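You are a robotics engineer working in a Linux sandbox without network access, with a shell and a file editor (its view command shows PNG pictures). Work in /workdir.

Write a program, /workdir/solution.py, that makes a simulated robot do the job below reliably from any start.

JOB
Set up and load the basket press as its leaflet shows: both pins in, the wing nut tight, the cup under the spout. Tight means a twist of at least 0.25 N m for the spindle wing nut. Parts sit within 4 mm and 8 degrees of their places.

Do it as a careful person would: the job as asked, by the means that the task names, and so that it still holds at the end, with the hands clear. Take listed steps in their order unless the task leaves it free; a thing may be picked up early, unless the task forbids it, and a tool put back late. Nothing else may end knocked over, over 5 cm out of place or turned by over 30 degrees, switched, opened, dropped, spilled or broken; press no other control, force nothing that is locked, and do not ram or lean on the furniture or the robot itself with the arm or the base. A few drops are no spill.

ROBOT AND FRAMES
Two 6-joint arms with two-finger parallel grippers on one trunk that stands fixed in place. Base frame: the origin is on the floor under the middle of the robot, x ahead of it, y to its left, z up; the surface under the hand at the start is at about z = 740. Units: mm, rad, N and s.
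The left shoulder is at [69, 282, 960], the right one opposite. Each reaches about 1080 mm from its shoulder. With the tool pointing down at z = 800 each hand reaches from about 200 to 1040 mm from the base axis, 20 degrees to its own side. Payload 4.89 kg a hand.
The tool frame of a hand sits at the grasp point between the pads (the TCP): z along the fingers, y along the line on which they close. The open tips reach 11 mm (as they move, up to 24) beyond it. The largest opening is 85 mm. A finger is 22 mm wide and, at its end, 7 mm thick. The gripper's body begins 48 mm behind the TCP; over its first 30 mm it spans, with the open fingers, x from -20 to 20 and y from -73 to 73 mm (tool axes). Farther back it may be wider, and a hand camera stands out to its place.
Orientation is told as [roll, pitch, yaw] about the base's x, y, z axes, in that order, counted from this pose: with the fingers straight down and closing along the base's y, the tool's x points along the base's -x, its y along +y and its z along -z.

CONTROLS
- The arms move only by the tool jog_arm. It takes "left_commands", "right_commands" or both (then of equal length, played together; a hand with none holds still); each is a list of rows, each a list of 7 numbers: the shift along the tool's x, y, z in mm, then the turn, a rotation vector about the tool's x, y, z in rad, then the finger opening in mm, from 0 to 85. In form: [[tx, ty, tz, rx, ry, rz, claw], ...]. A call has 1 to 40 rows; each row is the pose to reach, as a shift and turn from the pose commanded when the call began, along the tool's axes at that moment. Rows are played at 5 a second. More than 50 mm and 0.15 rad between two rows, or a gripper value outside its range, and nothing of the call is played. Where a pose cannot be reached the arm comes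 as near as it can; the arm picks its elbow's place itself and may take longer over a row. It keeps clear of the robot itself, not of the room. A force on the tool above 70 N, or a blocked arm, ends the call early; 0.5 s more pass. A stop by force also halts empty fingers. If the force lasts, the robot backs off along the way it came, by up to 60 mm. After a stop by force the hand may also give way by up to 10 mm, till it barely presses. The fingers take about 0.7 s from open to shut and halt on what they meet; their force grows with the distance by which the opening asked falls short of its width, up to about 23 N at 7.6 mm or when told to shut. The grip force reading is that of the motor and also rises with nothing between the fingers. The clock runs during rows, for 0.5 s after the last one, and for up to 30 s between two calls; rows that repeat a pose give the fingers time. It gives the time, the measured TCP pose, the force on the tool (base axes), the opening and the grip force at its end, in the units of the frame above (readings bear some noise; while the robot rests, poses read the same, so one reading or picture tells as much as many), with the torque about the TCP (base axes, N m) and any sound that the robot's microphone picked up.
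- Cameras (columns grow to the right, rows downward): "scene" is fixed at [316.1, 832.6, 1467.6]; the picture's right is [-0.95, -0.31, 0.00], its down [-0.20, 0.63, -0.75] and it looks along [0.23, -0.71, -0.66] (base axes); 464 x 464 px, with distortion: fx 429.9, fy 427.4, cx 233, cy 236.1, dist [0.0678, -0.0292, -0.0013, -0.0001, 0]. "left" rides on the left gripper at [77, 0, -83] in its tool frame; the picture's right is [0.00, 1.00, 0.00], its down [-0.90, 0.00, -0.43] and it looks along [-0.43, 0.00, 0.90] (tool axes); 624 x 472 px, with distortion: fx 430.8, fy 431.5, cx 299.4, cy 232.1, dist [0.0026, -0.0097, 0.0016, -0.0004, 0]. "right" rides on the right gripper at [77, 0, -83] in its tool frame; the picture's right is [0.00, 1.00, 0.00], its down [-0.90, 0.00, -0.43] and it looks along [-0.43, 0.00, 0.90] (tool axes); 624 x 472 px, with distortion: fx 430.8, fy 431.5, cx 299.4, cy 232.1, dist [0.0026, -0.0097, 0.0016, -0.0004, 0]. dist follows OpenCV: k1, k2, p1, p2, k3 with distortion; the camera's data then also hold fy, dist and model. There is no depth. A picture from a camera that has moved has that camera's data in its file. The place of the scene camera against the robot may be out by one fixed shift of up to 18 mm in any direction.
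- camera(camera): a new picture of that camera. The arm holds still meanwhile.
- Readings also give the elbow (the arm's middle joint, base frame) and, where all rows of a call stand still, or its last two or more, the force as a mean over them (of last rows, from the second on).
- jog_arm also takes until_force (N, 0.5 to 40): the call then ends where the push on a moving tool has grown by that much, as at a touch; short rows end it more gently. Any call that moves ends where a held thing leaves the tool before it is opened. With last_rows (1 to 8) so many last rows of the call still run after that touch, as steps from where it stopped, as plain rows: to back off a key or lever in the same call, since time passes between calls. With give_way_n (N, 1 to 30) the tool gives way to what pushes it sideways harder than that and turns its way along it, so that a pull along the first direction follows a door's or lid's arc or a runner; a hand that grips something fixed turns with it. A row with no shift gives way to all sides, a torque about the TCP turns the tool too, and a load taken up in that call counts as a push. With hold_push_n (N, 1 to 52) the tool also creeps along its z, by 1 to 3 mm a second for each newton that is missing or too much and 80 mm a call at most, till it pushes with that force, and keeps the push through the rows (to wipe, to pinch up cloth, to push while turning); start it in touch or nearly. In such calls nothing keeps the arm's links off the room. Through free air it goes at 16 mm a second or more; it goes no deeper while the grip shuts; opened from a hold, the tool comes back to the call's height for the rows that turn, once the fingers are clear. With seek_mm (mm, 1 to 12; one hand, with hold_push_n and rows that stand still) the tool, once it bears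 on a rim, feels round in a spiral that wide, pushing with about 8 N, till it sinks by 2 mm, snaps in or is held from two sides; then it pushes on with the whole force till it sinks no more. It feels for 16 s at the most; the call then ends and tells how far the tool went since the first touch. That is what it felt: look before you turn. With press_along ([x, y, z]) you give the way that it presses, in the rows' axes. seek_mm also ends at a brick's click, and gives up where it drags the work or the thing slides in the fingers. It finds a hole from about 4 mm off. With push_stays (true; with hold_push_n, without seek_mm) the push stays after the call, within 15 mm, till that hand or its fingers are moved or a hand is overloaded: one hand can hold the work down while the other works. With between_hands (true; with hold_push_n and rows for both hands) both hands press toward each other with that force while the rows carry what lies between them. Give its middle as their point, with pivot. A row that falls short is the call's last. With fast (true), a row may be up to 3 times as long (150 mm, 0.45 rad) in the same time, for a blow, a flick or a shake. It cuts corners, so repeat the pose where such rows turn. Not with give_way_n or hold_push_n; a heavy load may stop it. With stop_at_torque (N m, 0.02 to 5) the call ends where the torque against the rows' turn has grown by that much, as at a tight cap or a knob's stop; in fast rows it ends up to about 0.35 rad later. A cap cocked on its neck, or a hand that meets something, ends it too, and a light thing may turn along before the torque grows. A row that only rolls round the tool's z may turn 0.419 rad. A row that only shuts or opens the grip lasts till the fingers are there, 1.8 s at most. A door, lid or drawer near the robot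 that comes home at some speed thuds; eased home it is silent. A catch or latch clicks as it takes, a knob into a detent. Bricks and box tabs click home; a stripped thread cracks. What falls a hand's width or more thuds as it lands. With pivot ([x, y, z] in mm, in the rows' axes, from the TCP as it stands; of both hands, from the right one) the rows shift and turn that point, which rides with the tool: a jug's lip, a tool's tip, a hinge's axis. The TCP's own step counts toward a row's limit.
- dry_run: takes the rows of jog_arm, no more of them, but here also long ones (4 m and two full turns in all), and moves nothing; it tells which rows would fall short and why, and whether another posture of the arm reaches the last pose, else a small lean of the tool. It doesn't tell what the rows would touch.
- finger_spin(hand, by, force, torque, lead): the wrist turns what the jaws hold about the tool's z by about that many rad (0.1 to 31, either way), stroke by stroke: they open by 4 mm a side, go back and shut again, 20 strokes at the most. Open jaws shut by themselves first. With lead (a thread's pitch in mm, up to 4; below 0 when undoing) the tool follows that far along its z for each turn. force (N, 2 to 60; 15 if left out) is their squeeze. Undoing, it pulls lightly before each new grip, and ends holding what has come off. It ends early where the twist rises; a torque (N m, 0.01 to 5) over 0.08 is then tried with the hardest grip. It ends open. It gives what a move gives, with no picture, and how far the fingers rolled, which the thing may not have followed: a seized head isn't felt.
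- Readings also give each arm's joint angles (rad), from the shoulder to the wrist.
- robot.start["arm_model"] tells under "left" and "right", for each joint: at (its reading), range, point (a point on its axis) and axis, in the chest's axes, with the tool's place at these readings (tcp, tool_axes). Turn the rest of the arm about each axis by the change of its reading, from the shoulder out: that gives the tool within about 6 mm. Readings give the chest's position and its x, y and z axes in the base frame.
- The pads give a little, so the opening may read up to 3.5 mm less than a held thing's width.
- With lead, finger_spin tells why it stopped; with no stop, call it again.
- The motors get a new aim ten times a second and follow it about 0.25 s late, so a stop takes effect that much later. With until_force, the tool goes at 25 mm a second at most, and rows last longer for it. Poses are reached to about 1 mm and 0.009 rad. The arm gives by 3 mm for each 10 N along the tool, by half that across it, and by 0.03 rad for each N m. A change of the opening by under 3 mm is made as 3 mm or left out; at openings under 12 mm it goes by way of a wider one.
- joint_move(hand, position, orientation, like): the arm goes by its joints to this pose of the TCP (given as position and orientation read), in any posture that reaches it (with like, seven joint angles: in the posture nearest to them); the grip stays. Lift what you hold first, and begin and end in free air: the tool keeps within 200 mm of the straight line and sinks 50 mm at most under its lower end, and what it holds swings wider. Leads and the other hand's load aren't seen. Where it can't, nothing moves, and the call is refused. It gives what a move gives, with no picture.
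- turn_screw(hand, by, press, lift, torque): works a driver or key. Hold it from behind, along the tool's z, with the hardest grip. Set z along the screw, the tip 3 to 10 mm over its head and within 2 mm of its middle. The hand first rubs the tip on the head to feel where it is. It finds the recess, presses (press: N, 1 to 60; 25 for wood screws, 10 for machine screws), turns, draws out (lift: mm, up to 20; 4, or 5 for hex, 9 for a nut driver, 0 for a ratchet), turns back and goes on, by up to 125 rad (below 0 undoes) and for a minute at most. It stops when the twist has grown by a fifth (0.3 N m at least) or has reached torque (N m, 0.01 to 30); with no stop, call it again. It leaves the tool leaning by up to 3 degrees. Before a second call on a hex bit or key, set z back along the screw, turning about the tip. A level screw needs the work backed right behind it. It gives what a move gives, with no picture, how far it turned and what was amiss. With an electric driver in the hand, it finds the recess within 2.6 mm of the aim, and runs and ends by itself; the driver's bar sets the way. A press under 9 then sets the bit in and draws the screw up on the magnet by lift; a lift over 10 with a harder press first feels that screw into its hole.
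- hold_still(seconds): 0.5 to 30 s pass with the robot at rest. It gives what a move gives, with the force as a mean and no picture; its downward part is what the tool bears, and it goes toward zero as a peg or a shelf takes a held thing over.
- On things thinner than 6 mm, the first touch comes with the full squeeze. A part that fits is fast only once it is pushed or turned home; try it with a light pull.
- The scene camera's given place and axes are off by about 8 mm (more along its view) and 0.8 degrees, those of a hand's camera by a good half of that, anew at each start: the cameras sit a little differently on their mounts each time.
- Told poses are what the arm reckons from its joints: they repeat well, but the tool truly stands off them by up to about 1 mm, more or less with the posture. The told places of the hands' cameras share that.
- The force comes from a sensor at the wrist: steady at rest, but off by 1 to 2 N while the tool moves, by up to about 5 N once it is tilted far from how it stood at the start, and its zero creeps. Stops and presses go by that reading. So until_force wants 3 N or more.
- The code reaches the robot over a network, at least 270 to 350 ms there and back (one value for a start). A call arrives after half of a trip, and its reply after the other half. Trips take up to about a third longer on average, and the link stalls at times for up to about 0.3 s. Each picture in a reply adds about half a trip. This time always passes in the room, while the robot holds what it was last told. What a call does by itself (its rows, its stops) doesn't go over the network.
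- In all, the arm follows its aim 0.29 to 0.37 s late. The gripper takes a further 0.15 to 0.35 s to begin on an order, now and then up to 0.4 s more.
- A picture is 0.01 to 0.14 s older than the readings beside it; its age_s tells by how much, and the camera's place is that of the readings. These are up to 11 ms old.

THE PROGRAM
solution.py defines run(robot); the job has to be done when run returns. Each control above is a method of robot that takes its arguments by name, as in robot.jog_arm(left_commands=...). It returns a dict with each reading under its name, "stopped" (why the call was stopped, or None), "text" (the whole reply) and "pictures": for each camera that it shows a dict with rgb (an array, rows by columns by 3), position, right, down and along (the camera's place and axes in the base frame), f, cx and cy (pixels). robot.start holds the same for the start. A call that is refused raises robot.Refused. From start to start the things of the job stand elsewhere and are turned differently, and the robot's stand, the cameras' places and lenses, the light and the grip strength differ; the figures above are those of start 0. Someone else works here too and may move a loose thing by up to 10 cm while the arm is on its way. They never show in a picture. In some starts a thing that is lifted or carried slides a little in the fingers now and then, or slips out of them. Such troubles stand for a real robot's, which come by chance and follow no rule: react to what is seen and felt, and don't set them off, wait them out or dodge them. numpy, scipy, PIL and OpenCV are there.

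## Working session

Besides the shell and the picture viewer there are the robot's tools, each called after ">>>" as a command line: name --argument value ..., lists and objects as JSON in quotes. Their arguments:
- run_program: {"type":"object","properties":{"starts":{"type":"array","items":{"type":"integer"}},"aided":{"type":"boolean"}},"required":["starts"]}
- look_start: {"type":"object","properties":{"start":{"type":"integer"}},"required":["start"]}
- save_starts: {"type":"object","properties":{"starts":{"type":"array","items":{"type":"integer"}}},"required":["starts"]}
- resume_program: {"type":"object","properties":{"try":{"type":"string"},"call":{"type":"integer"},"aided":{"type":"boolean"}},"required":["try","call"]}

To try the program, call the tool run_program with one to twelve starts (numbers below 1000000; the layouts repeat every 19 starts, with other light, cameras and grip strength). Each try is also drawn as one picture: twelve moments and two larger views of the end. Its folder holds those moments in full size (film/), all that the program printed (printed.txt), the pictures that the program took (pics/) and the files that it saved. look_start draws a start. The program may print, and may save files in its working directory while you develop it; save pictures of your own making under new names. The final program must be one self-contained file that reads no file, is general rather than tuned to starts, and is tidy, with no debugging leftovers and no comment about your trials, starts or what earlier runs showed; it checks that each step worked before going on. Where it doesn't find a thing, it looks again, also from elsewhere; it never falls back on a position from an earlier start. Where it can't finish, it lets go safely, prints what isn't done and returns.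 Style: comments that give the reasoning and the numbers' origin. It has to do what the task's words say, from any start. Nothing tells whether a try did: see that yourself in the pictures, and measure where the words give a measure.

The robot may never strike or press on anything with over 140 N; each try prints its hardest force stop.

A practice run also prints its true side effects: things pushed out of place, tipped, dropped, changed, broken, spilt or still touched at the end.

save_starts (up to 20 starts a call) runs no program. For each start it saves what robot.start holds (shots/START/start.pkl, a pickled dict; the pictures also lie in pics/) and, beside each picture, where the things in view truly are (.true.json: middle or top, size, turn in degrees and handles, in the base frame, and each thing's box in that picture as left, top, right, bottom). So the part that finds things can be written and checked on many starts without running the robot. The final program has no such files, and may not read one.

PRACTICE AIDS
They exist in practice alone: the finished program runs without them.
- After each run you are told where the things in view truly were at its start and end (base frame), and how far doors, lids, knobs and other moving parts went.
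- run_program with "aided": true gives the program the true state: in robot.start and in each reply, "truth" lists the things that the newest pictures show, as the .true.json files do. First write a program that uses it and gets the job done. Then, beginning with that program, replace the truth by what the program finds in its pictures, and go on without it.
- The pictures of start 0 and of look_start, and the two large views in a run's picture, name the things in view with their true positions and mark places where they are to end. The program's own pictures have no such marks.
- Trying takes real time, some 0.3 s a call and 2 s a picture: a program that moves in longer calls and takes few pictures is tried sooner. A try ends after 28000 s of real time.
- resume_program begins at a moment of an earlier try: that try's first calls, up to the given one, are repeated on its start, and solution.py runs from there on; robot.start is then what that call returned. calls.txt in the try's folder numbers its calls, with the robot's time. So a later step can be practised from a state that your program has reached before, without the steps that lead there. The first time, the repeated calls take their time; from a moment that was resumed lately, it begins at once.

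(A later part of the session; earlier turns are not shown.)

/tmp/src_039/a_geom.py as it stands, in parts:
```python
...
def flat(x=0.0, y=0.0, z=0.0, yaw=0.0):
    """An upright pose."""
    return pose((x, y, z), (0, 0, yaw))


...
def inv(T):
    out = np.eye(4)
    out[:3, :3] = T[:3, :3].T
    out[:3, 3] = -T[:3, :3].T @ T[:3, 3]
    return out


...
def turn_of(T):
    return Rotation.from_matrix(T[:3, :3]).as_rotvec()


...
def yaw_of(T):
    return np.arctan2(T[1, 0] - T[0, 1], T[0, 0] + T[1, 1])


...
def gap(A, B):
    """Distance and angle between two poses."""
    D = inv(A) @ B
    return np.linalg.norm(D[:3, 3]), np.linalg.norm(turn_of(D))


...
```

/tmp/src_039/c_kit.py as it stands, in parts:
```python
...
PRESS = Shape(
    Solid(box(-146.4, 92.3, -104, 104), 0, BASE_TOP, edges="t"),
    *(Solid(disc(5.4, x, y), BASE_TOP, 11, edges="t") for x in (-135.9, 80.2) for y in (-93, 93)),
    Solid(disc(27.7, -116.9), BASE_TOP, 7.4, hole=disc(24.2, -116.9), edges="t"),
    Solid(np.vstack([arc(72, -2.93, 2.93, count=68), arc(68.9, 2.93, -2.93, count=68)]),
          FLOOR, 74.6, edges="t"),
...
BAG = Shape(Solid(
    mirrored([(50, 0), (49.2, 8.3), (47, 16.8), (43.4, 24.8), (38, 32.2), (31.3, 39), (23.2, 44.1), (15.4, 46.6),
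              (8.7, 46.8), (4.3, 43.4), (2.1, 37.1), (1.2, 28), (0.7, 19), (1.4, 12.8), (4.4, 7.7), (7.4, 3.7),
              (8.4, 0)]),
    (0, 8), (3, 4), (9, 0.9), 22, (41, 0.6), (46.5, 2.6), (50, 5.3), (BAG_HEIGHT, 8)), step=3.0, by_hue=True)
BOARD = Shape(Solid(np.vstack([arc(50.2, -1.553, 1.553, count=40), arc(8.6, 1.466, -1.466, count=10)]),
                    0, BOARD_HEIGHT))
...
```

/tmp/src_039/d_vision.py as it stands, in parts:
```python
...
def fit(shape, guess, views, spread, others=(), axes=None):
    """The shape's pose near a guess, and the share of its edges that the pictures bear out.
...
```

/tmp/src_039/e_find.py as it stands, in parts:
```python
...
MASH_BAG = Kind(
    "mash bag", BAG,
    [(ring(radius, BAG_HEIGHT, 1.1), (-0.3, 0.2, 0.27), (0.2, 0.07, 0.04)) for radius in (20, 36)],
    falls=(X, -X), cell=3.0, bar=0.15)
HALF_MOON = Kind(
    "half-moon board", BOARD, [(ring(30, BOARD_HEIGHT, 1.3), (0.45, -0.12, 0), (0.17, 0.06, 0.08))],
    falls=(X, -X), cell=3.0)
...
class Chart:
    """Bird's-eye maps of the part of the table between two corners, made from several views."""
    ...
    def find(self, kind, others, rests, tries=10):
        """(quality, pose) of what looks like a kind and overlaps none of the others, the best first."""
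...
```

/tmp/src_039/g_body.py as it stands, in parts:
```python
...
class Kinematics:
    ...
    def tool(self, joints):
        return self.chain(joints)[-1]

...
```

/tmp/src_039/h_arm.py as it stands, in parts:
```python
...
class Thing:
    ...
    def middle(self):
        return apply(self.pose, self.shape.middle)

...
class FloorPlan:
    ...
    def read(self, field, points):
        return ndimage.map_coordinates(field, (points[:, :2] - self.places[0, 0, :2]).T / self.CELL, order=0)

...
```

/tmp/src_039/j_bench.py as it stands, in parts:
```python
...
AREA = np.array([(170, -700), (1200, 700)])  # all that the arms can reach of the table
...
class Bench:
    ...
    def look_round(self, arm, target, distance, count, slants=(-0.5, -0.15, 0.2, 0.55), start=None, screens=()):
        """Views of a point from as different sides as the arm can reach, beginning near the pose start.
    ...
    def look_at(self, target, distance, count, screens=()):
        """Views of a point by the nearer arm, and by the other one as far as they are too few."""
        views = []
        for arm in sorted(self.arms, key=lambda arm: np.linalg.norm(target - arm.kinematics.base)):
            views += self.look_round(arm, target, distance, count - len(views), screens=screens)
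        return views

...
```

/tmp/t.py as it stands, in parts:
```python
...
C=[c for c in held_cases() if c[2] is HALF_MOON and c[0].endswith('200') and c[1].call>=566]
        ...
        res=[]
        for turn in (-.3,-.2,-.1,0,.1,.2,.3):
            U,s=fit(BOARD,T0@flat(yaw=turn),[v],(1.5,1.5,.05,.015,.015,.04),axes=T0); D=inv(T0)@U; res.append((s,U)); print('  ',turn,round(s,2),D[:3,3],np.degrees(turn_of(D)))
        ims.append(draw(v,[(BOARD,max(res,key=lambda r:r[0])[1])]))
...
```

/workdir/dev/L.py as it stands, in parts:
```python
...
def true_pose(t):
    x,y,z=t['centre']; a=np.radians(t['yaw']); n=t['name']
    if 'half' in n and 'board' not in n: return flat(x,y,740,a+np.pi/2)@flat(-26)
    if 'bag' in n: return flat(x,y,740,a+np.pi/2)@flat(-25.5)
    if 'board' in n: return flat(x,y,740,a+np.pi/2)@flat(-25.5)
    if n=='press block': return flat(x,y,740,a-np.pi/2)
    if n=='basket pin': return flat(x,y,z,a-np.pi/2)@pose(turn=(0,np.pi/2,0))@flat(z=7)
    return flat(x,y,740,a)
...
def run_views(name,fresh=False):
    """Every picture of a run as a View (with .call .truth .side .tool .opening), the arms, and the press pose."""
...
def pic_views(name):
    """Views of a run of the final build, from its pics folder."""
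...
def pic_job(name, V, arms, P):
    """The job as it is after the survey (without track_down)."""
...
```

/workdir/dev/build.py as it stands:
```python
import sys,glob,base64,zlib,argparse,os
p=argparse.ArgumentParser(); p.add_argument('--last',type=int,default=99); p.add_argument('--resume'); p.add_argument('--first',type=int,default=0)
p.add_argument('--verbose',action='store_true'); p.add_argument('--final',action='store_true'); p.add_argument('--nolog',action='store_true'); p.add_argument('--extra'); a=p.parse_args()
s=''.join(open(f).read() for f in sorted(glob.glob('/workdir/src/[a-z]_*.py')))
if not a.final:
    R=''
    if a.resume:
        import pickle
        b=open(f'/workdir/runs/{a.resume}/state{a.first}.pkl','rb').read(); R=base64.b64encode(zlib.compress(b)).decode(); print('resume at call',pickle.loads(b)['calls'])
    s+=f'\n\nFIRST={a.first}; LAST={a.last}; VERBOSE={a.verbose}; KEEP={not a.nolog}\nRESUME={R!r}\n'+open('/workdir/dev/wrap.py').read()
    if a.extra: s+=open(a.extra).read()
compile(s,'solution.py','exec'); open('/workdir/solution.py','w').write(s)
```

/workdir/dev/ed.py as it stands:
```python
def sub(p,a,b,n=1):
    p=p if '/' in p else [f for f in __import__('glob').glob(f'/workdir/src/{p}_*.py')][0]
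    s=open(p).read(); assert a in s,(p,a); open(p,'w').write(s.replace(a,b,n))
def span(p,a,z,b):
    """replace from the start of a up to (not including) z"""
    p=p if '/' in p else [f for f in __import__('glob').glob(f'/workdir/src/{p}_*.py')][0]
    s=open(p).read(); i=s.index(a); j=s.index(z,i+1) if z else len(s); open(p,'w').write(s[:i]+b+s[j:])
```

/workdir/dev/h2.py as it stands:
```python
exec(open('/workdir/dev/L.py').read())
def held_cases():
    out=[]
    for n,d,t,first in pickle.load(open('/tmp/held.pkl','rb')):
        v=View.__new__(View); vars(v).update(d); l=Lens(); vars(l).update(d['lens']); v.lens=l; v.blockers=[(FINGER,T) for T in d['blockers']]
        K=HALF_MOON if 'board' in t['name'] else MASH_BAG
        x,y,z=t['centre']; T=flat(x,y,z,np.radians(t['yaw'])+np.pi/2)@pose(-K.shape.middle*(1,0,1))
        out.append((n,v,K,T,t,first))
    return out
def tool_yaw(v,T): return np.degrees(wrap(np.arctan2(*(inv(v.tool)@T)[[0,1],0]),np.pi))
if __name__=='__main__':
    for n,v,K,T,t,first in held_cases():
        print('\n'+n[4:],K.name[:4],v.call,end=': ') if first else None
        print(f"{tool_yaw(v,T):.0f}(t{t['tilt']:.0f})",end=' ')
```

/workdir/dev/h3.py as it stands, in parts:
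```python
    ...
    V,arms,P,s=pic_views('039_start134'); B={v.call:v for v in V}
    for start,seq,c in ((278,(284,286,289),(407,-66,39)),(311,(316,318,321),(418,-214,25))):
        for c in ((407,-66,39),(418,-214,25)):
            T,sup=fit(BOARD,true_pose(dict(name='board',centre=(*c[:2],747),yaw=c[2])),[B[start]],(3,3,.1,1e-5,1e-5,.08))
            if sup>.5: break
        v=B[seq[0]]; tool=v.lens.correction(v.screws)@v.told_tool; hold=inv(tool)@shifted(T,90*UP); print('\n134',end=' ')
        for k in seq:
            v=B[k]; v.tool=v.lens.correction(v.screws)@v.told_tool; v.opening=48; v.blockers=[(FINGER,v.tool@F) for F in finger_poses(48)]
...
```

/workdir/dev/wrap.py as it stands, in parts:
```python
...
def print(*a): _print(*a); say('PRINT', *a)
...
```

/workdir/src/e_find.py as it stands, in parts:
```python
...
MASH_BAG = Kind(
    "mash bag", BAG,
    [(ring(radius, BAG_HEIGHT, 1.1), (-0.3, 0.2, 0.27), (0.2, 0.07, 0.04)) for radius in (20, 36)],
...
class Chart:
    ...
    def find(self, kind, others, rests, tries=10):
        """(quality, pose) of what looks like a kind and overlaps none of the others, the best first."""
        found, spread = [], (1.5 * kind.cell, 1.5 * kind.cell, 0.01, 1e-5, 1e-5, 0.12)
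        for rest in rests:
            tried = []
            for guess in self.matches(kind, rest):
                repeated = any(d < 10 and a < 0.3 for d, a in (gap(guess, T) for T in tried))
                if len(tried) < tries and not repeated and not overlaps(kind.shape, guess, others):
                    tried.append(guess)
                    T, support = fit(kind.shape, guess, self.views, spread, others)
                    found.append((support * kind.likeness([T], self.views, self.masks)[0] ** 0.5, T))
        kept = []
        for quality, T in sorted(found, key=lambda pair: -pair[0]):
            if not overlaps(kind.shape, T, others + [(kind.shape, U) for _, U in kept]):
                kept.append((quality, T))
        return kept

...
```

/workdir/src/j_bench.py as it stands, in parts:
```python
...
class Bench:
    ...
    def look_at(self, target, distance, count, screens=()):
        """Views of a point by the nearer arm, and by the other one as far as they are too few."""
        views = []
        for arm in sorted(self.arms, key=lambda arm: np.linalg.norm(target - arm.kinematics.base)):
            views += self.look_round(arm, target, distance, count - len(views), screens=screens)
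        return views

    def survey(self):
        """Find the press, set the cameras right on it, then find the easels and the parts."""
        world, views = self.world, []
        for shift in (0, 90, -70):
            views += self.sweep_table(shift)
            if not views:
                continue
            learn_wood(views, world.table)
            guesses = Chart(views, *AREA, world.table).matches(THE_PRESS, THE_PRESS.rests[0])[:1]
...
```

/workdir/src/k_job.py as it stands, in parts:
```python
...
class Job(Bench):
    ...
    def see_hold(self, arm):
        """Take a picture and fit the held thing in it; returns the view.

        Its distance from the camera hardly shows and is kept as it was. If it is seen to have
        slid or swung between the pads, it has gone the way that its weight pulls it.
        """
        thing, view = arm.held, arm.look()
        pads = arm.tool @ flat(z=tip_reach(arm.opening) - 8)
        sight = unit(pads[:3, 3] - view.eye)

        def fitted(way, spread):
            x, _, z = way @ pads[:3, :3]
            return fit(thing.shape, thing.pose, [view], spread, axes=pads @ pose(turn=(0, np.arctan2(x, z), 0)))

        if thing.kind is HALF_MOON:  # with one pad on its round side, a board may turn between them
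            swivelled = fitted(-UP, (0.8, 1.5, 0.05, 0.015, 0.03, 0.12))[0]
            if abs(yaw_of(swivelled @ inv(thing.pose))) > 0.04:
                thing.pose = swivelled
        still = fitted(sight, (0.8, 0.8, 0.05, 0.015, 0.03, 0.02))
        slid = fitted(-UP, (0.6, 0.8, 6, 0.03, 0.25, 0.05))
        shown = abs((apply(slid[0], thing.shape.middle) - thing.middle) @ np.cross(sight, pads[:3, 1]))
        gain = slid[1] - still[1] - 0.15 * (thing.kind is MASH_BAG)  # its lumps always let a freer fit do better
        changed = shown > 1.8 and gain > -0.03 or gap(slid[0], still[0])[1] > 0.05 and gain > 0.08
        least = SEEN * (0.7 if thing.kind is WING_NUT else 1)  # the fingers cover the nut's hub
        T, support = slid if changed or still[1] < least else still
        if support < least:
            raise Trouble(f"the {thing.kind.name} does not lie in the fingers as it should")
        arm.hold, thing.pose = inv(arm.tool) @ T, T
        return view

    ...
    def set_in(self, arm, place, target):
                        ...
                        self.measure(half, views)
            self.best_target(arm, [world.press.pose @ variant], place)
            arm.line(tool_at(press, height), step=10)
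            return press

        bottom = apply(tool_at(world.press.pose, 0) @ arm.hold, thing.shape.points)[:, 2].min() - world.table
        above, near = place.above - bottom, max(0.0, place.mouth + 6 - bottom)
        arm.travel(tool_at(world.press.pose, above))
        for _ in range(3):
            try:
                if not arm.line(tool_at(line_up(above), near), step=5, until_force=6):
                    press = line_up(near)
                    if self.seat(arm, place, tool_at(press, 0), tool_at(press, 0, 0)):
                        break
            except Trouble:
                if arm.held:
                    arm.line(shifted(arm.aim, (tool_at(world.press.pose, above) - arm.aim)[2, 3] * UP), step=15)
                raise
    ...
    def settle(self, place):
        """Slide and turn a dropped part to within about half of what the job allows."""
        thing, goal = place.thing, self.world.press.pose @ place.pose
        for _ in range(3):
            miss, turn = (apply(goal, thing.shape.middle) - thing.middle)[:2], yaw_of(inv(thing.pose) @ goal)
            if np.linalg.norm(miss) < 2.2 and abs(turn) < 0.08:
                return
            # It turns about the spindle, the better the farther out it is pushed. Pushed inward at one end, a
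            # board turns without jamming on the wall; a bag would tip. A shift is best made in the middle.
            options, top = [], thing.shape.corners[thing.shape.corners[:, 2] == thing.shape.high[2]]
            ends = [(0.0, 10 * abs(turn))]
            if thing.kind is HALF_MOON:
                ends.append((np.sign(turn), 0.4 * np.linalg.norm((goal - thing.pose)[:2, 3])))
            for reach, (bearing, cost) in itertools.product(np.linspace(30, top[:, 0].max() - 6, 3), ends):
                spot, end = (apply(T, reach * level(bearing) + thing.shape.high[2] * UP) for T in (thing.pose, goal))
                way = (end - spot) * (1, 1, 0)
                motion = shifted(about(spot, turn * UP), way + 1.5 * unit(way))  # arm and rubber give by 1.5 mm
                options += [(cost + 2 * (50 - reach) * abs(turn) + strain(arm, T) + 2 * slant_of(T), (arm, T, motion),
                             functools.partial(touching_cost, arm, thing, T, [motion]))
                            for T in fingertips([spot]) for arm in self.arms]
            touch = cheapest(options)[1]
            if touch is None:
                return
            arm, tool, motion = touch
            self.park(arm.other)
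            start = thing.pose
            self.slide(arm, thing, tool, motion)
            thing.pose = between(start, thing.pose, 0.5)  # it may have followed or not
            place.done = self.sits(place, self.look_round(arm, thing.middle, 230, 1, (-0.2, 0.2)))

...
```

View /workdir/view/a.png

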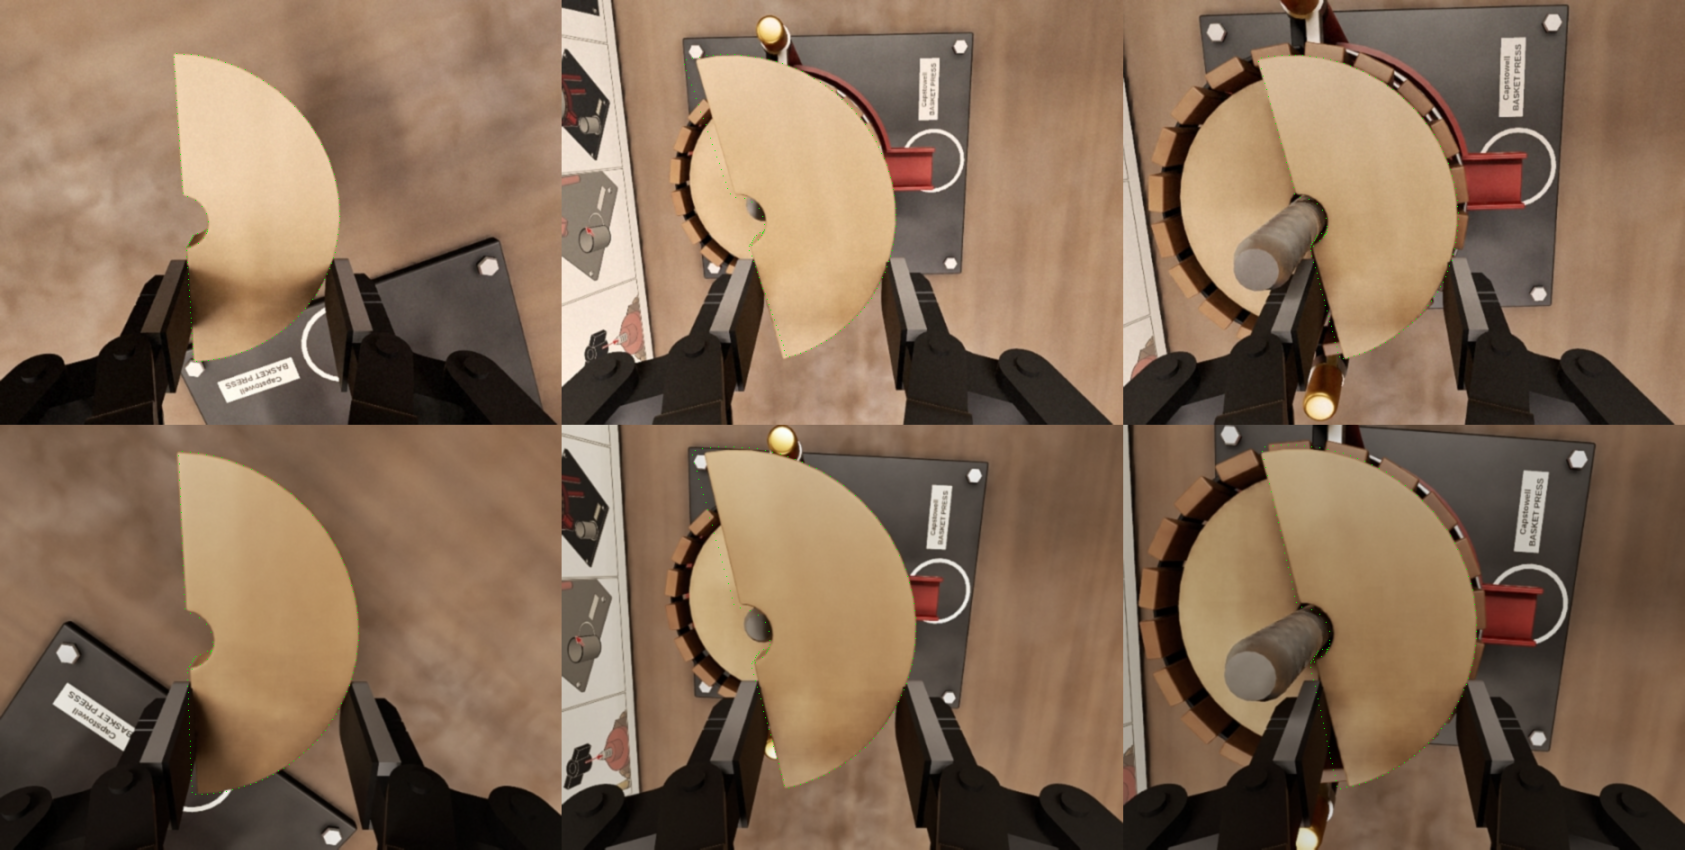

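```bash
cd /workdir; sed -i 's/(1.5,1.5,.05,.015,.015,.04),axes=T0/(2,2,3,.03,.03,.04),axes=T0/; s/for turn in (-.3,-.2,-.1,0,.1,.2,.3)/for turn in (-.1,0,.1,.2,.3)/' /tmp/t.py; cat >> /tmp/t.py <<'E'
for c in C: D=inv(C[0][3])@C[0][1].tool@inv(c[1].tool)@c[3]; print(c[4]['centre'],c[4]['tilt'],D[:3,3],np.degrees(turn_of(D)),c[1].opening)
E
python /tmp/t.py; grep -n "slide\|see_hold\|measure" runs/036_start200/trace.txt | awk -F'[[ ]' '$2>560 && $2<620' | cut -c1-220
```

```text
0.0008830772693618007
0.8991144894874382
566 pads in board [ 24.98 -25.81  13.47]
   -0.1 0.87 [ 0.59 -0.65 -0.64] [-0.36  0.49 -0.34]
   0 0.88 [ 0.6  -0.67 -0.74] [-0.52  0.46 -0.22]
   0.1 0.87 [ 0.62 -0.7  -0.85] [-0.71  0.41 -0.1 ]
   0.2 0.58 [ 0.53 -0.61 -0.49] [-0.29  0.46 11.35]
   0.3 0.56 [ 0.53 -0.59 -0.49] [-0.25  0.45 17.59]
568 pads in board [ 24.99 -25.7   12.97]
   -0.1 0.53 [-1.53 -0.14 -0.83] [-0.66  0.43 -5.72]
   0 0.54 [-1.51 -0.18 -0.9 ] [-0.7   0.49  0.49]
   0.1 0.73 [-1.25 -0.01 -2.47] [ 0.42  0.19 11.79]
   0.2 0.77 [-1.24 -0.28 -2.08] [-1.36  0.52 12.32]
   0.3 0.78 [-1.26 -0.32 -2.06] [-1.81  0.64 12.56]
571 pads in board [ 24.99 -25.7   12.97]
   -0.1 0.61 [-1.89 -0.35 -0.47] [-1.4   1.15 -5.73]
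   0 0.62 [-1.83 -0.4  -0.71] [-1.49  1.08  0.93]
   0.1 0.81 [-1.47 -0.19 -2.09] [-0.2   0.02 11.76]
   0.2 0.82 [-1.48 -0.27 -2.14] [-0.82  0.   11.99]
   0.3 0.84 [-1.52 -0.38 -2.09] [-1.61  0.2  12.24]
316 pads in board [ 25.22 -25.78  12.61]
   -0.1 0.73 [ 0.42 -0.14 -1.21] [-0.17  0.47 -0.11]
   0 0.74 [ 0.45 -0.16 -1.36] [-0.4   0.49  0.09]
   0.1 0.74 [ 0.47 -0.19 -1.49] [-0.62  0.56  0.3 ]
   0.2 0.54 [ 0.37 -0.1  -1.07] [ 0.02  0.39 10.6 ]
   0.3 0.52 [ 0.41 -0.11 -1.24] [-0.25  0.27 17.82]
318 pads in board [ 25.22 -25.78  12.61]
   -0.1 0.57 [-0.69  0.79 -1.75] [-1.38  0.51 -5.89]
   0 0.54 [-0.64  0.76 -1.96] [-1.62  0.53  0.8 ]
   0.1 0.83 [-0.53  0.71 -2.33] [-1.96  0.82 10.36]
   0.2 0.84 [-0.52  0.71 -2.38] [-2.17  0.83 10.5 ]
   0.3 0.84 [-0.52  0.71 -2.45] [-2.33  0.84 10.66]
321 pads in board [ 25.22 -25.78  12.61]
   -0.1 0.56 [-1.06  1.08 -1.62] [-1.23  0.38 -5.94]
   0 0.55 [-0.96  0.96 -1.89] [-1.22  0.48  0.81]
   0.1 0.67 [-0.66  1.08 -3.09] [-0.08  0.66 11.18]
   0.2 0.74 [-0.69  1.   -3.09] [-1.04  0.68 11.49]
   0.3 0.76 [-0.76  0.93 -2.81] [-2.44  1.2  11.87]
[453.0, 1.0, 836.0] 0 [-0. -0.  0.] [0. 0. 0.] 47.2
[662.0, 3.0, 959.0] 1 [-1.26 -0.07 -1.62] [-1.55  0.34 12.96] 44.0
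[659.0, 3.0, 890.0] 2 [-1.01  0.37 -0.78] [-1.61  0.34 12.42] 44.0
534:[566 1822s] see_hold [453.99 1.26 835.92] slide [0.44 0.41 0.97] [ 0.15 -1.35 -0.09] ERR [ 1. 0.3 -0.1] TRUE [453.0, 1.0, 836.0] yaw -20.0 tilt 0 (0.1s)
538:[568 1828s] see_hold [661.63 8.78 960.08] slide [ 1.3 -1.19 1.61] [ 0.58 -1.52 -0.92] ERR [-0.4 5.8 1.1] TRUE [662.0, 3.0, 959.0] yaw 103.0 tilt 1 (0.1s)
542:[571 1834s] see_hold [659.19 8.92 889.58] slide [ 1.72 -1.38 1.76] [ 0.57 -2.76 -1. ] ERR [ 0.2 5.9 -0.4] TRUE [659.0, 3.0, 890.0] yaw 102.0 tilt 2 (0.1s)
558:[577 1842s] measure front board [2.77 1.35 6.83] [ 0.64 1.16 11.95] err 9.4mm 12.0deg ERR [-1.2 1. -1.1] TRUE [659.0, 3.0, 872.0] yaw 102.0 tilt 16 (0.6s)
572:[581 1852s] measure front board [2.74 1.54 7.24] [ 0.65 1.18 11.98] err 9.8mm 12.1deg ERR [-1.2 0.8 -0.7] TRUE [659.0, 3.0, 872.0] yaw 102.0 tilt 16 (1.3s)
575:[584 1868s] slide left motion [3.59 8.81 0. ] -12 lean 0 (0.1s)
589:[586 1870s] measure front board [1.49 1.57 7.7 ] [ 0.65 1.22 12.22] err 10.0mm 12.3deg ERR [-0.9 0.6 -0.3] TRUE [660.0, 3.0, 872.0] yaw 102.0 tilt 16 (0.7s)
603:[590 1880s] measure front board [1.47 1.73 8.38] [ 0.72 1.23 12.3 ] err 10.6mm 12.4deg ERR [-0.9 0.5 0.4] TRUE [660.0, 3.0, 872.0] yaw 102.0 tilt 16 (1.5s)
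606:[594 1905s] slide left motion [0.88 9.81 0. ] -12 lean 37 (0.3s)
620:[596 1908s] measure front board [ 1.79 1.57 -0.38] [ 0.13 -0.59 1.79] err 2.9mm 1.9deg ERR [ 0.4 0.2 -0.6] TRUE [658.0, 8.0, 865.0] yaw 92.0 tilt 0 (0.7s)
623:[600 1924s] slide left motion [2.62 3.68 0. ] -2 lean 0 (0.1s)
637:[602 1927s] measure front board [ 1.18 1.03 -0.33] [ 0.09 -0.6 1.55] err 2.0mm 1.7deg ERR [ 1. 0.9 -0.5] TRUE [658.0, 8.0, 865.0] yaw 92.0 tilt 0 (0.7s)
645:[610 1944s] see_hold [ 635.72 -208.79 842.02] slide [ 0.12 -0.77 0.41] [-0.24 0.51 0.08] ERR [0.7 0.2 0. ] TRUE [635.0, -209.0, 842.0] yaw -105.0 tilt 0 (0.1s)
```

```bash
cd /workdir; cat > /tmp/e3.py <<'E'
exec(open('/workdir/dev/ed.py').read())
span('k','''        if thing.kind is HALF_MOON:  # with one pad''','''        still = fitted(sight''','''        if thing.kind is HALF_MOON:  # with one pad on its round side, a board can swivel by 0.2 rad
            poses, supports = zip(*(fit(BOARD, thing.pose @ flat(yaw=turn), [view], (2, 2, 3, 0.03, 0.03, 0.04))
                                    for turn in (0, -0.1, 0.1, -0.2, 0.2)))
            T = poses[np.argmax(supports)]
            if abs(yaw_of(inv(thing.pose) @ T)) > 0.05:
                thing.pose = T
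''')
E
python /tmp/e3.py; sed -i 's/((278,(284,286,289),(407,-66,39))/((278,(284,286,289),(407,-66,39))/' dev/h3.py; python - <<'E'
s=open('/workdir/dev/h3.py').read()
s=s.replace("((278,(284,286,289),(407,-66,39)),(311,","((278,(284,286,289),(407,-66,39)),(311,").replace("if sup>.5: break","if sup>.5: break\n        print('\\nsup',sup,[k for k in B if 268<k<290])")
open('/workdir/dev/h3.py','w').write(s)
E
python dev/h3.py | cut -c1-200 | awk '{printf "%s | ", $0; if(NR%2==0) print ""}'
```

```text
 | 113: 0.0° 0.7 z-1.4 t2 , -0.2° 0.6 z-0.3 t-0 , -0.1° 0.4 z-0.2 t-1 ,  | 
113: 0.5° 0.6 z-0.3 t1 ,  | 200: 0.3° 0.6 z-0.9 t2 ,  | 
200: -0.4° 0.6 z-1.1 t2 , 0.2° 0.2 z-1.5 t-1 , -0.1° 0.4 z-1.3 t-2 ,  | 200: 0.0° 0.8 z-0.8 t2 , -0.3° 0.3 z-0.8 t-0 , 0.0° 0.9 z-1.5 t-1 ,  | 
201: -0.7° 1.2 z-0.7 t2 , -1.1° 0.8 z-1.1 t-1 , -1.2° 1.2 z-0.9 t0 ,  | 201: 0.1° 1.2 z-0.8 t1 , -0.5° 1.4 z-0.9 t-1 , -0.5° 1.1 z-1.4 t-2 ,  | 
202: -0.1° 0.4 z-1.0 t2 ,  | 202: -0.3° 1.2 z-0.7 t1 , -0.5° 1.1 z-0.5 t1 , -0.4° 1.3 z-0.9 t-1 ,  | 
202: -0.0° 0.1 z-0.5 t1 , -1.1° 1.5 z-0.8 t0 , -0.2° 1.1 z-0.6 t-1 ,  | 203: -0.7° 0.9 z-0.9 t1 ,  | 
203: 0.3° 0.4 z-0.6 t1 , 0.4° 0.4 z-1.2 t1 , 0.9° 0.2 z-1.0 t2 ,  | 204: 0.6° 0.9 z-0.3 t1 ,  | 
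204: -0.6° 1.6 z-1.1 t2 , -1.0° 0.7 z-1.2 t-0 , -0.3° 0.5 z-1.1 t-0 ,  | 205: 0.1° 0.3 z-0.5 t1 , -0.3° 0.7 z-0.2 t-0 , 0.2° 0.6 z-0.5 t-1 ,  | 
205: -0.0° 0.4 z-0.7 t2 , 0.5° 0.4 z-0.8 t1 , 0.1° 0.5 z0.1 t1 ,  | 206: -0.2° 0.6 z-1.1 t2 ,  | 
206: 0.2° 0.2 z-0.7 t1 , 0.2° 0.9 z-0.8 t-1 , -0.1° 0.8 z-0.9 t0 ,  | 206: 0.7° 0.9 z-0.9 t1 , 1.2° 0.9 z-0.9 t1 , 1.1° 0.9 z-1.0 t-1 ,  | 
207: 0.0° 1.0 z-1.0 t1 , 0.5° 1.1 z-0.6 t-1 , 0.9° 1.8 z-1.2 t-1 ,  | 207: 1.0° 1.2 z-1.1 t3 , 0.8° 1.0 z-1.2 t0 , 0.4° 0.8 z-1.9 t-1 ,  | 
208: -0.6° 0.6 z-1.2 t2 ,  | 208: -0.1° 0.5 z-0.4 t0 , 0.0° 1.4 z-0.9 t-1 , 0.1° 0.8 z-0.6 t-1 ,  | 
208: 0.2° 1.4 z-0.6 t2 , -0.0° 1.0 z-0.1 t-1 , 0.4° 0.7 z-1.8 t2 ,  | 209: -0.1° 0.4 z-0.7 t1 ,  | 
209: 0.1° 0.7 z-0.9 t2 , 1.1° 1.0 z-1.0 t-1 , 1.2° 1.6 z-1.8 t-1 ,  | 209: 0.6° 1.0 z-0.9 t-1 , 0.7° 1.1 z-1.3 t0 , 0.1° 0.7 z-1.4 t-0 ,  | 
210: 0.1° 1.1 z-0.7 t0 , 0.1° 0.7 z-1.4 t-0 , -0.5° 0.7 z-0.7 t0 ,  | 210: -0.4° 1.0 z-0.6 t0 ,  | 
212: -0.6° 0.6 z-0.8 t2 , -0.9° 0.6 z-0.8 t-0 , -0.4° 1.1 z-0.5 t-0 ,  | 212: -0.4° 0.3 z-1.5 t3 , -0.3° 0.4 z-0.9 t-1 , -0.2° 0.3 z-1.5 t1 ,  | 
213: -0.5° 0.3 z-0.3 t1 , -1.1° 1.2 z-0.8 t-1 , -1.0° 1.7 z-1.4 t-2 ,  | 213: -0.4° 0.7 z-0.7 t2 , -0.4° 0.0 z-1.0 t-0 , -0.6° 0.3 z-1.4 t-1 ,  | 
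214: 0.7° 1.0 z-1.4 t2 , 1.1° 0.6 z-0.9 t-0 , 0.4° 0.4 z-1.3 t0 ,  | 215: 0.3° 0.8 z-0.5 t0 , -0.7° 0.5 z-1.0 t0 , -0.1° 0.3 z-0.7 t-0 ,  | 
215: -0.0° 0.7 z-1.0 t1 , 1.1° 0.7 z-1.1 t-0 , 0.4° 0.5 z-1.2 t-0 ,  | 216: -0.5° 0.6 z-0.4 t0 , -0.8° 1.2 z-0.3 t-0 , -0.8° 0.7 z-0.8 t-0 ,  | 
216: -0.2° 1.0 z-1.0 t1 , -0.7° 0.9 z-1.4 t-1 , -0.5° 1.4 z-1.1 t-2 ,  | 217: -1.0° 0.9 z-1.0 t3 , -0.8° 1.0 z-1.6 t-1 , -0.8° 1.0 z-1.1 t0 ,  | 
217: 0.1° 0.9 z-1.1 t2 , -0.1° 0.8 z-1.0 t-0 , -0.4° 1.6 z-1.4 t2 ,  | 218: 0.8° 0.2 z-1.3 t3 , 1.3° 1.1 z-1.1 t2 , 1.2° 2.2 z-0.1 t-1 ,  | 
218: 0.6° 1.3 z-0.5 t2 , 1.0° 0.6 z-0.5 t-0 , 0.8° 0.3 z-1.4 t1 ,  | 219: -0.2° 0.9 z-0.9 t2 , -0.1° 1.8 z-1.2 t-1 , -0.1° 1.5 z-0.8 t-1 ,  | 
219: 0.9° 0.4 z-1.4 t3 , 0.9° 1.3 z-1.9 t-1 , 0.7° 1.4 z-1.2 t-1 ,  | 220: -0.4° 0.5 z-1.1 t2 , -0.3° 0.2 z-1.2 t-2 , -0.7° 0.9 z-0.6 t-2 ,  | 
220: -0.4° 0.7 z-1.1 t2 , -0.2° 1.0 z-1.1 t-1 , -0.6° 0.7 z-1.0 t-0 ,  | 221: 0.5° 0.8 z-0.8 t1 , 0.3° 0.9 z-0.6 t-0 , -0.1° 0.6 z-0.9 t-2 ,  | 
221: 0.1° 0.8 z-0.9 t0 , 0.0° 0.4 z-0.2 t-0 , 0.3° 0.7 z-0.7 t-0 ,  | 222: -0.1° 1.1 z-0.9 t1 , -0.6° 0.8 z-0.8 t1 , -0.6° 0.5 z-1.1 t-0 ,  | 
222: 1.1° 0.8 z-0.7 t2 , 0.3° 0.9 z-0.8 t1 , 0.4° 1.0 z-1.5 t2 ,  | sup 0.6581520281860201 [269, 275, 278, 284, 286, 289] | 
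 | 134 284 12.9 tilt 0.0 [-35.7 113.7  19.2] FAIL , 286 12.9 tilt 0.6 [-35.7 113.7  19.2] FAIL , 289 12.9 tilt 0.9 [-35.7 113.7  19.2] FAIL ,  | 
sup 0.8991144894874382 [269, 275, 278, 284, 286, 289] |  | 
134 316 0.3 tilt 1.8 [ 21.9 -25.1  32.1]  , 318 10.6 tilt 1.5 [ 22.5 -26.   33.8]  , 321 11.6 tilt 1.3 [ 22.7 -26.2  34.1]  ,  | 
```

```bash
cd /workdir; cat > /tmp/e4.py <<'E'
exec(open('/workdir/dev/ed.py').read())
span('j','''        """Views of a point by the nearer arm''','''    def survey''','''        """Views of a point by the nearer arm; while they are too few, by the other one and from higher up."""
        views, arms = [], sorted(self.arms, key=lambda arm: np.linalg.norm(target - arm.kinematics.base))
        for farther, arm in itertools.product((0, 70, 140), arms):
            if len(views) < count:
                views += self.look_round(arm, target, distance + farther, count - len(views), screens=screens)
        return views

''')
sub('k','''        for _ in range(3):
            miss, turn =''','''        for tries in range(6):
            miss, turn =''')
sub('k','''            if np.linalg.norm(miss) < 2.2 and abs(turn) < 0.08:
''','''            if np.linalg.norm(miss) < 2.2 and abs(turn) < 0.08 or tries >= 3 and place.done:
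''')
E
python /tmp/e4.py; rm /tmp/held.pkl; cat > dev/h4.py <<'E'
exec(open('/workdir/dev/L.py').read())
_fit=fit; WIDE_=[1]
def fit(shape,guess,views,spread,others=(),axes=None):
    if shape is BAG: spread=np.multiply(spread,(WIDE_[0],WIDE_[0],1,1,1,WIDE_[0]))
    return _fit(shape,guess,views,spread,others,axes)
def go(name,V,P,truth):
    ch=Chart(V[:22],*AREA,740); line=name
    for WIDE_[0] in (1,2,2.7):
        t0=time.time(); F=ch.find(MASH_BAG,[(PRESS,P)],MASH_BAG.rests[:1]); line+=' | '
        for q,U in F[:3]:
            d,a=min(gap(U,T) for T in truth); line+=f'{q:.2f}'+(' ' if d<4 and a<.1 else f'(!{d:.0f}) ')
        line+=f'{time.time()-t0:.0f}s'
    print(line,flush=True)
V,arms,P,s=pic_views('039_start135'); go('135',V,P,[true_pose(dict(name='mash bag',centre=(*c,766),yaw=y)) for c,y in (((965,-405),29),((886,-267),89))])
for f in sorted(glob.glob('runs/03[78]_*/log.pkl')):
    name=f.split('/')[1]; V,arms,P,s=run_views(name)
    tr={tuple(t['centre']):t for v in V[:22] for t in v.truth or [] if t['name']=='mash bag'}
    go(name[9:],V,P,[true_pose(t) for t in tr.values()])
E
time python dev/h4.py
```

```text
135 | 0.24 0.16(!2) 0.06(!44) 2s | 0.33 0.24 0.06(!60) 2s | 0.33 0.24 0.06(!60) 2s
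211 | 0.35 0.26 0.07(!56) 2s | 0.35 0.26 0.10(!58) 2s | 0.35 0.26 0.10(!58) 2s
212 | 0.34 0.26 2s | 0.34 0.26 2s | 0.34 0.26 2s
213 | 0.31 0.30 2s | 0.31 0.30 2s | 0.31 0.30 2s
214 | 0.41 0.31 2s | 0.41 0.31 2s | 0.41 0.31 2s
215 | 0.37 0.33 3s | 0.37 0.33 2s | 0.37 0.33 2s
216 | 0.34 0.28 2s | 0.34 0.28 2s | 0.34 0.28 2s
217 | 0.43 0.37 2s | 0.42 0.37 2s | 0.42 0.37 2s
218 | 0.43 0.33 2s | 0.43 0.33 2s | 0.43 0.33 2s
219 | 0.41 0.36 2s | 0.41 0.36 2s | 0.42 0.36 2s
220 | 0.40 0.32 0.07(!58) 2s | 0.40 0.32 2s | 0.40 0.32 2s
221 | 0.29 0.27 3s | 0.29 0.27 3s | 0.29 0.27 3s
222 | 0.29 0.28 3s | 0.29 0.28 2s | 0.29 0.28 2s
223 | 0.42 0.12(!38) 2s | 0.42 0.12(!38) 2s | 0.42 0.12(!38) 2s
224 | 0.34 0.28 2s | 0.34 0.28 2s | 0.34 0.28 2s
225 | 0.41 0.39 2s | 0.41 0.39 2s | 0.41 0.39 2s
226 | 0.42 0.33 2s | 0.42 0.33 2s | 0.42 0.33 2s
227 | 0.32 0.28 2s | 0.32 0.28 2s | 0.32 0.28 2s
228 | 0.49 0.37 2s | 0.49 0.37 2s | 0.49 0.37 2s
229 | 0.40 2s | 0.39 2s | 0.39 2s
230 | 0.29 0.18(!1) 2s | 0.29 0.27 2s | 0.29 0.27 2s
231 | 0.35 0.25 2s | 0.36 0.25 2s | 0.36 0.25 2s
232 | 0.46 0.35 2s | 0.46 0.35 2s | 0.46 0.35 2s
233 | 0.33 0.29 2s | 0.34 0.29 2s | 0.34 0.29 2s
234 | 0.40 0.36 3s | 0.40 0.37 2s | 0.40 0.36 2s
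real	2m58.342s
user	4m5.134s
sys	0m2.348s
```

```bash
cd /workdir; cat > /tmp/e5.py <<'E'
exec(open('/workdir/dev/ed.py').read())
sub('e','''        found, spread = [], (1.5 * kind.cell, 1.5 * kind.cell, 0.01, 1e-5, 1e-5, 0.12)
''','''        doubt = 2 if kind is MASH_BAG else 1  # a rounded outline lies on no one plane, and shifts with the view
        found, spread = [], np.multiply(doubt, (1.5 * kind.cell, 1.5 * kind.cell, 0.01, 1e-5, 1e-5, 0.12))
''')
E
python /tmp/e5.py; awk 'length>120 {print FILENAME":"FNR": "length}' src/*.py; python dev/build.py --final; python -c "import solution"; cat > /tmp/t.py <<'E'
exec(open('dev/L.py').read())
V,arms,P,s=pic_views('039_start135'); job=pic_job('039_start135',V,arms,P); w=job.world
print([t.middle.round() for t in w.things if t.kind is MASH_BAG])
job.visit=lambda arm,T:[(arm.side,T[:3,3].round())]
w.unseen=82; print(job.look_at(np.array((965,-405,766.)),260,3))
E
python /tmp/t.py
```

```text
[array([ 964., -405.,  766.]), array([ 886., -267.,  766.])]
[('right', array([ 851., -336.,  939.])), ('right', array([ 909., -370.,  974.])), ('right', array([ 860., -347., 1027.]))]
```

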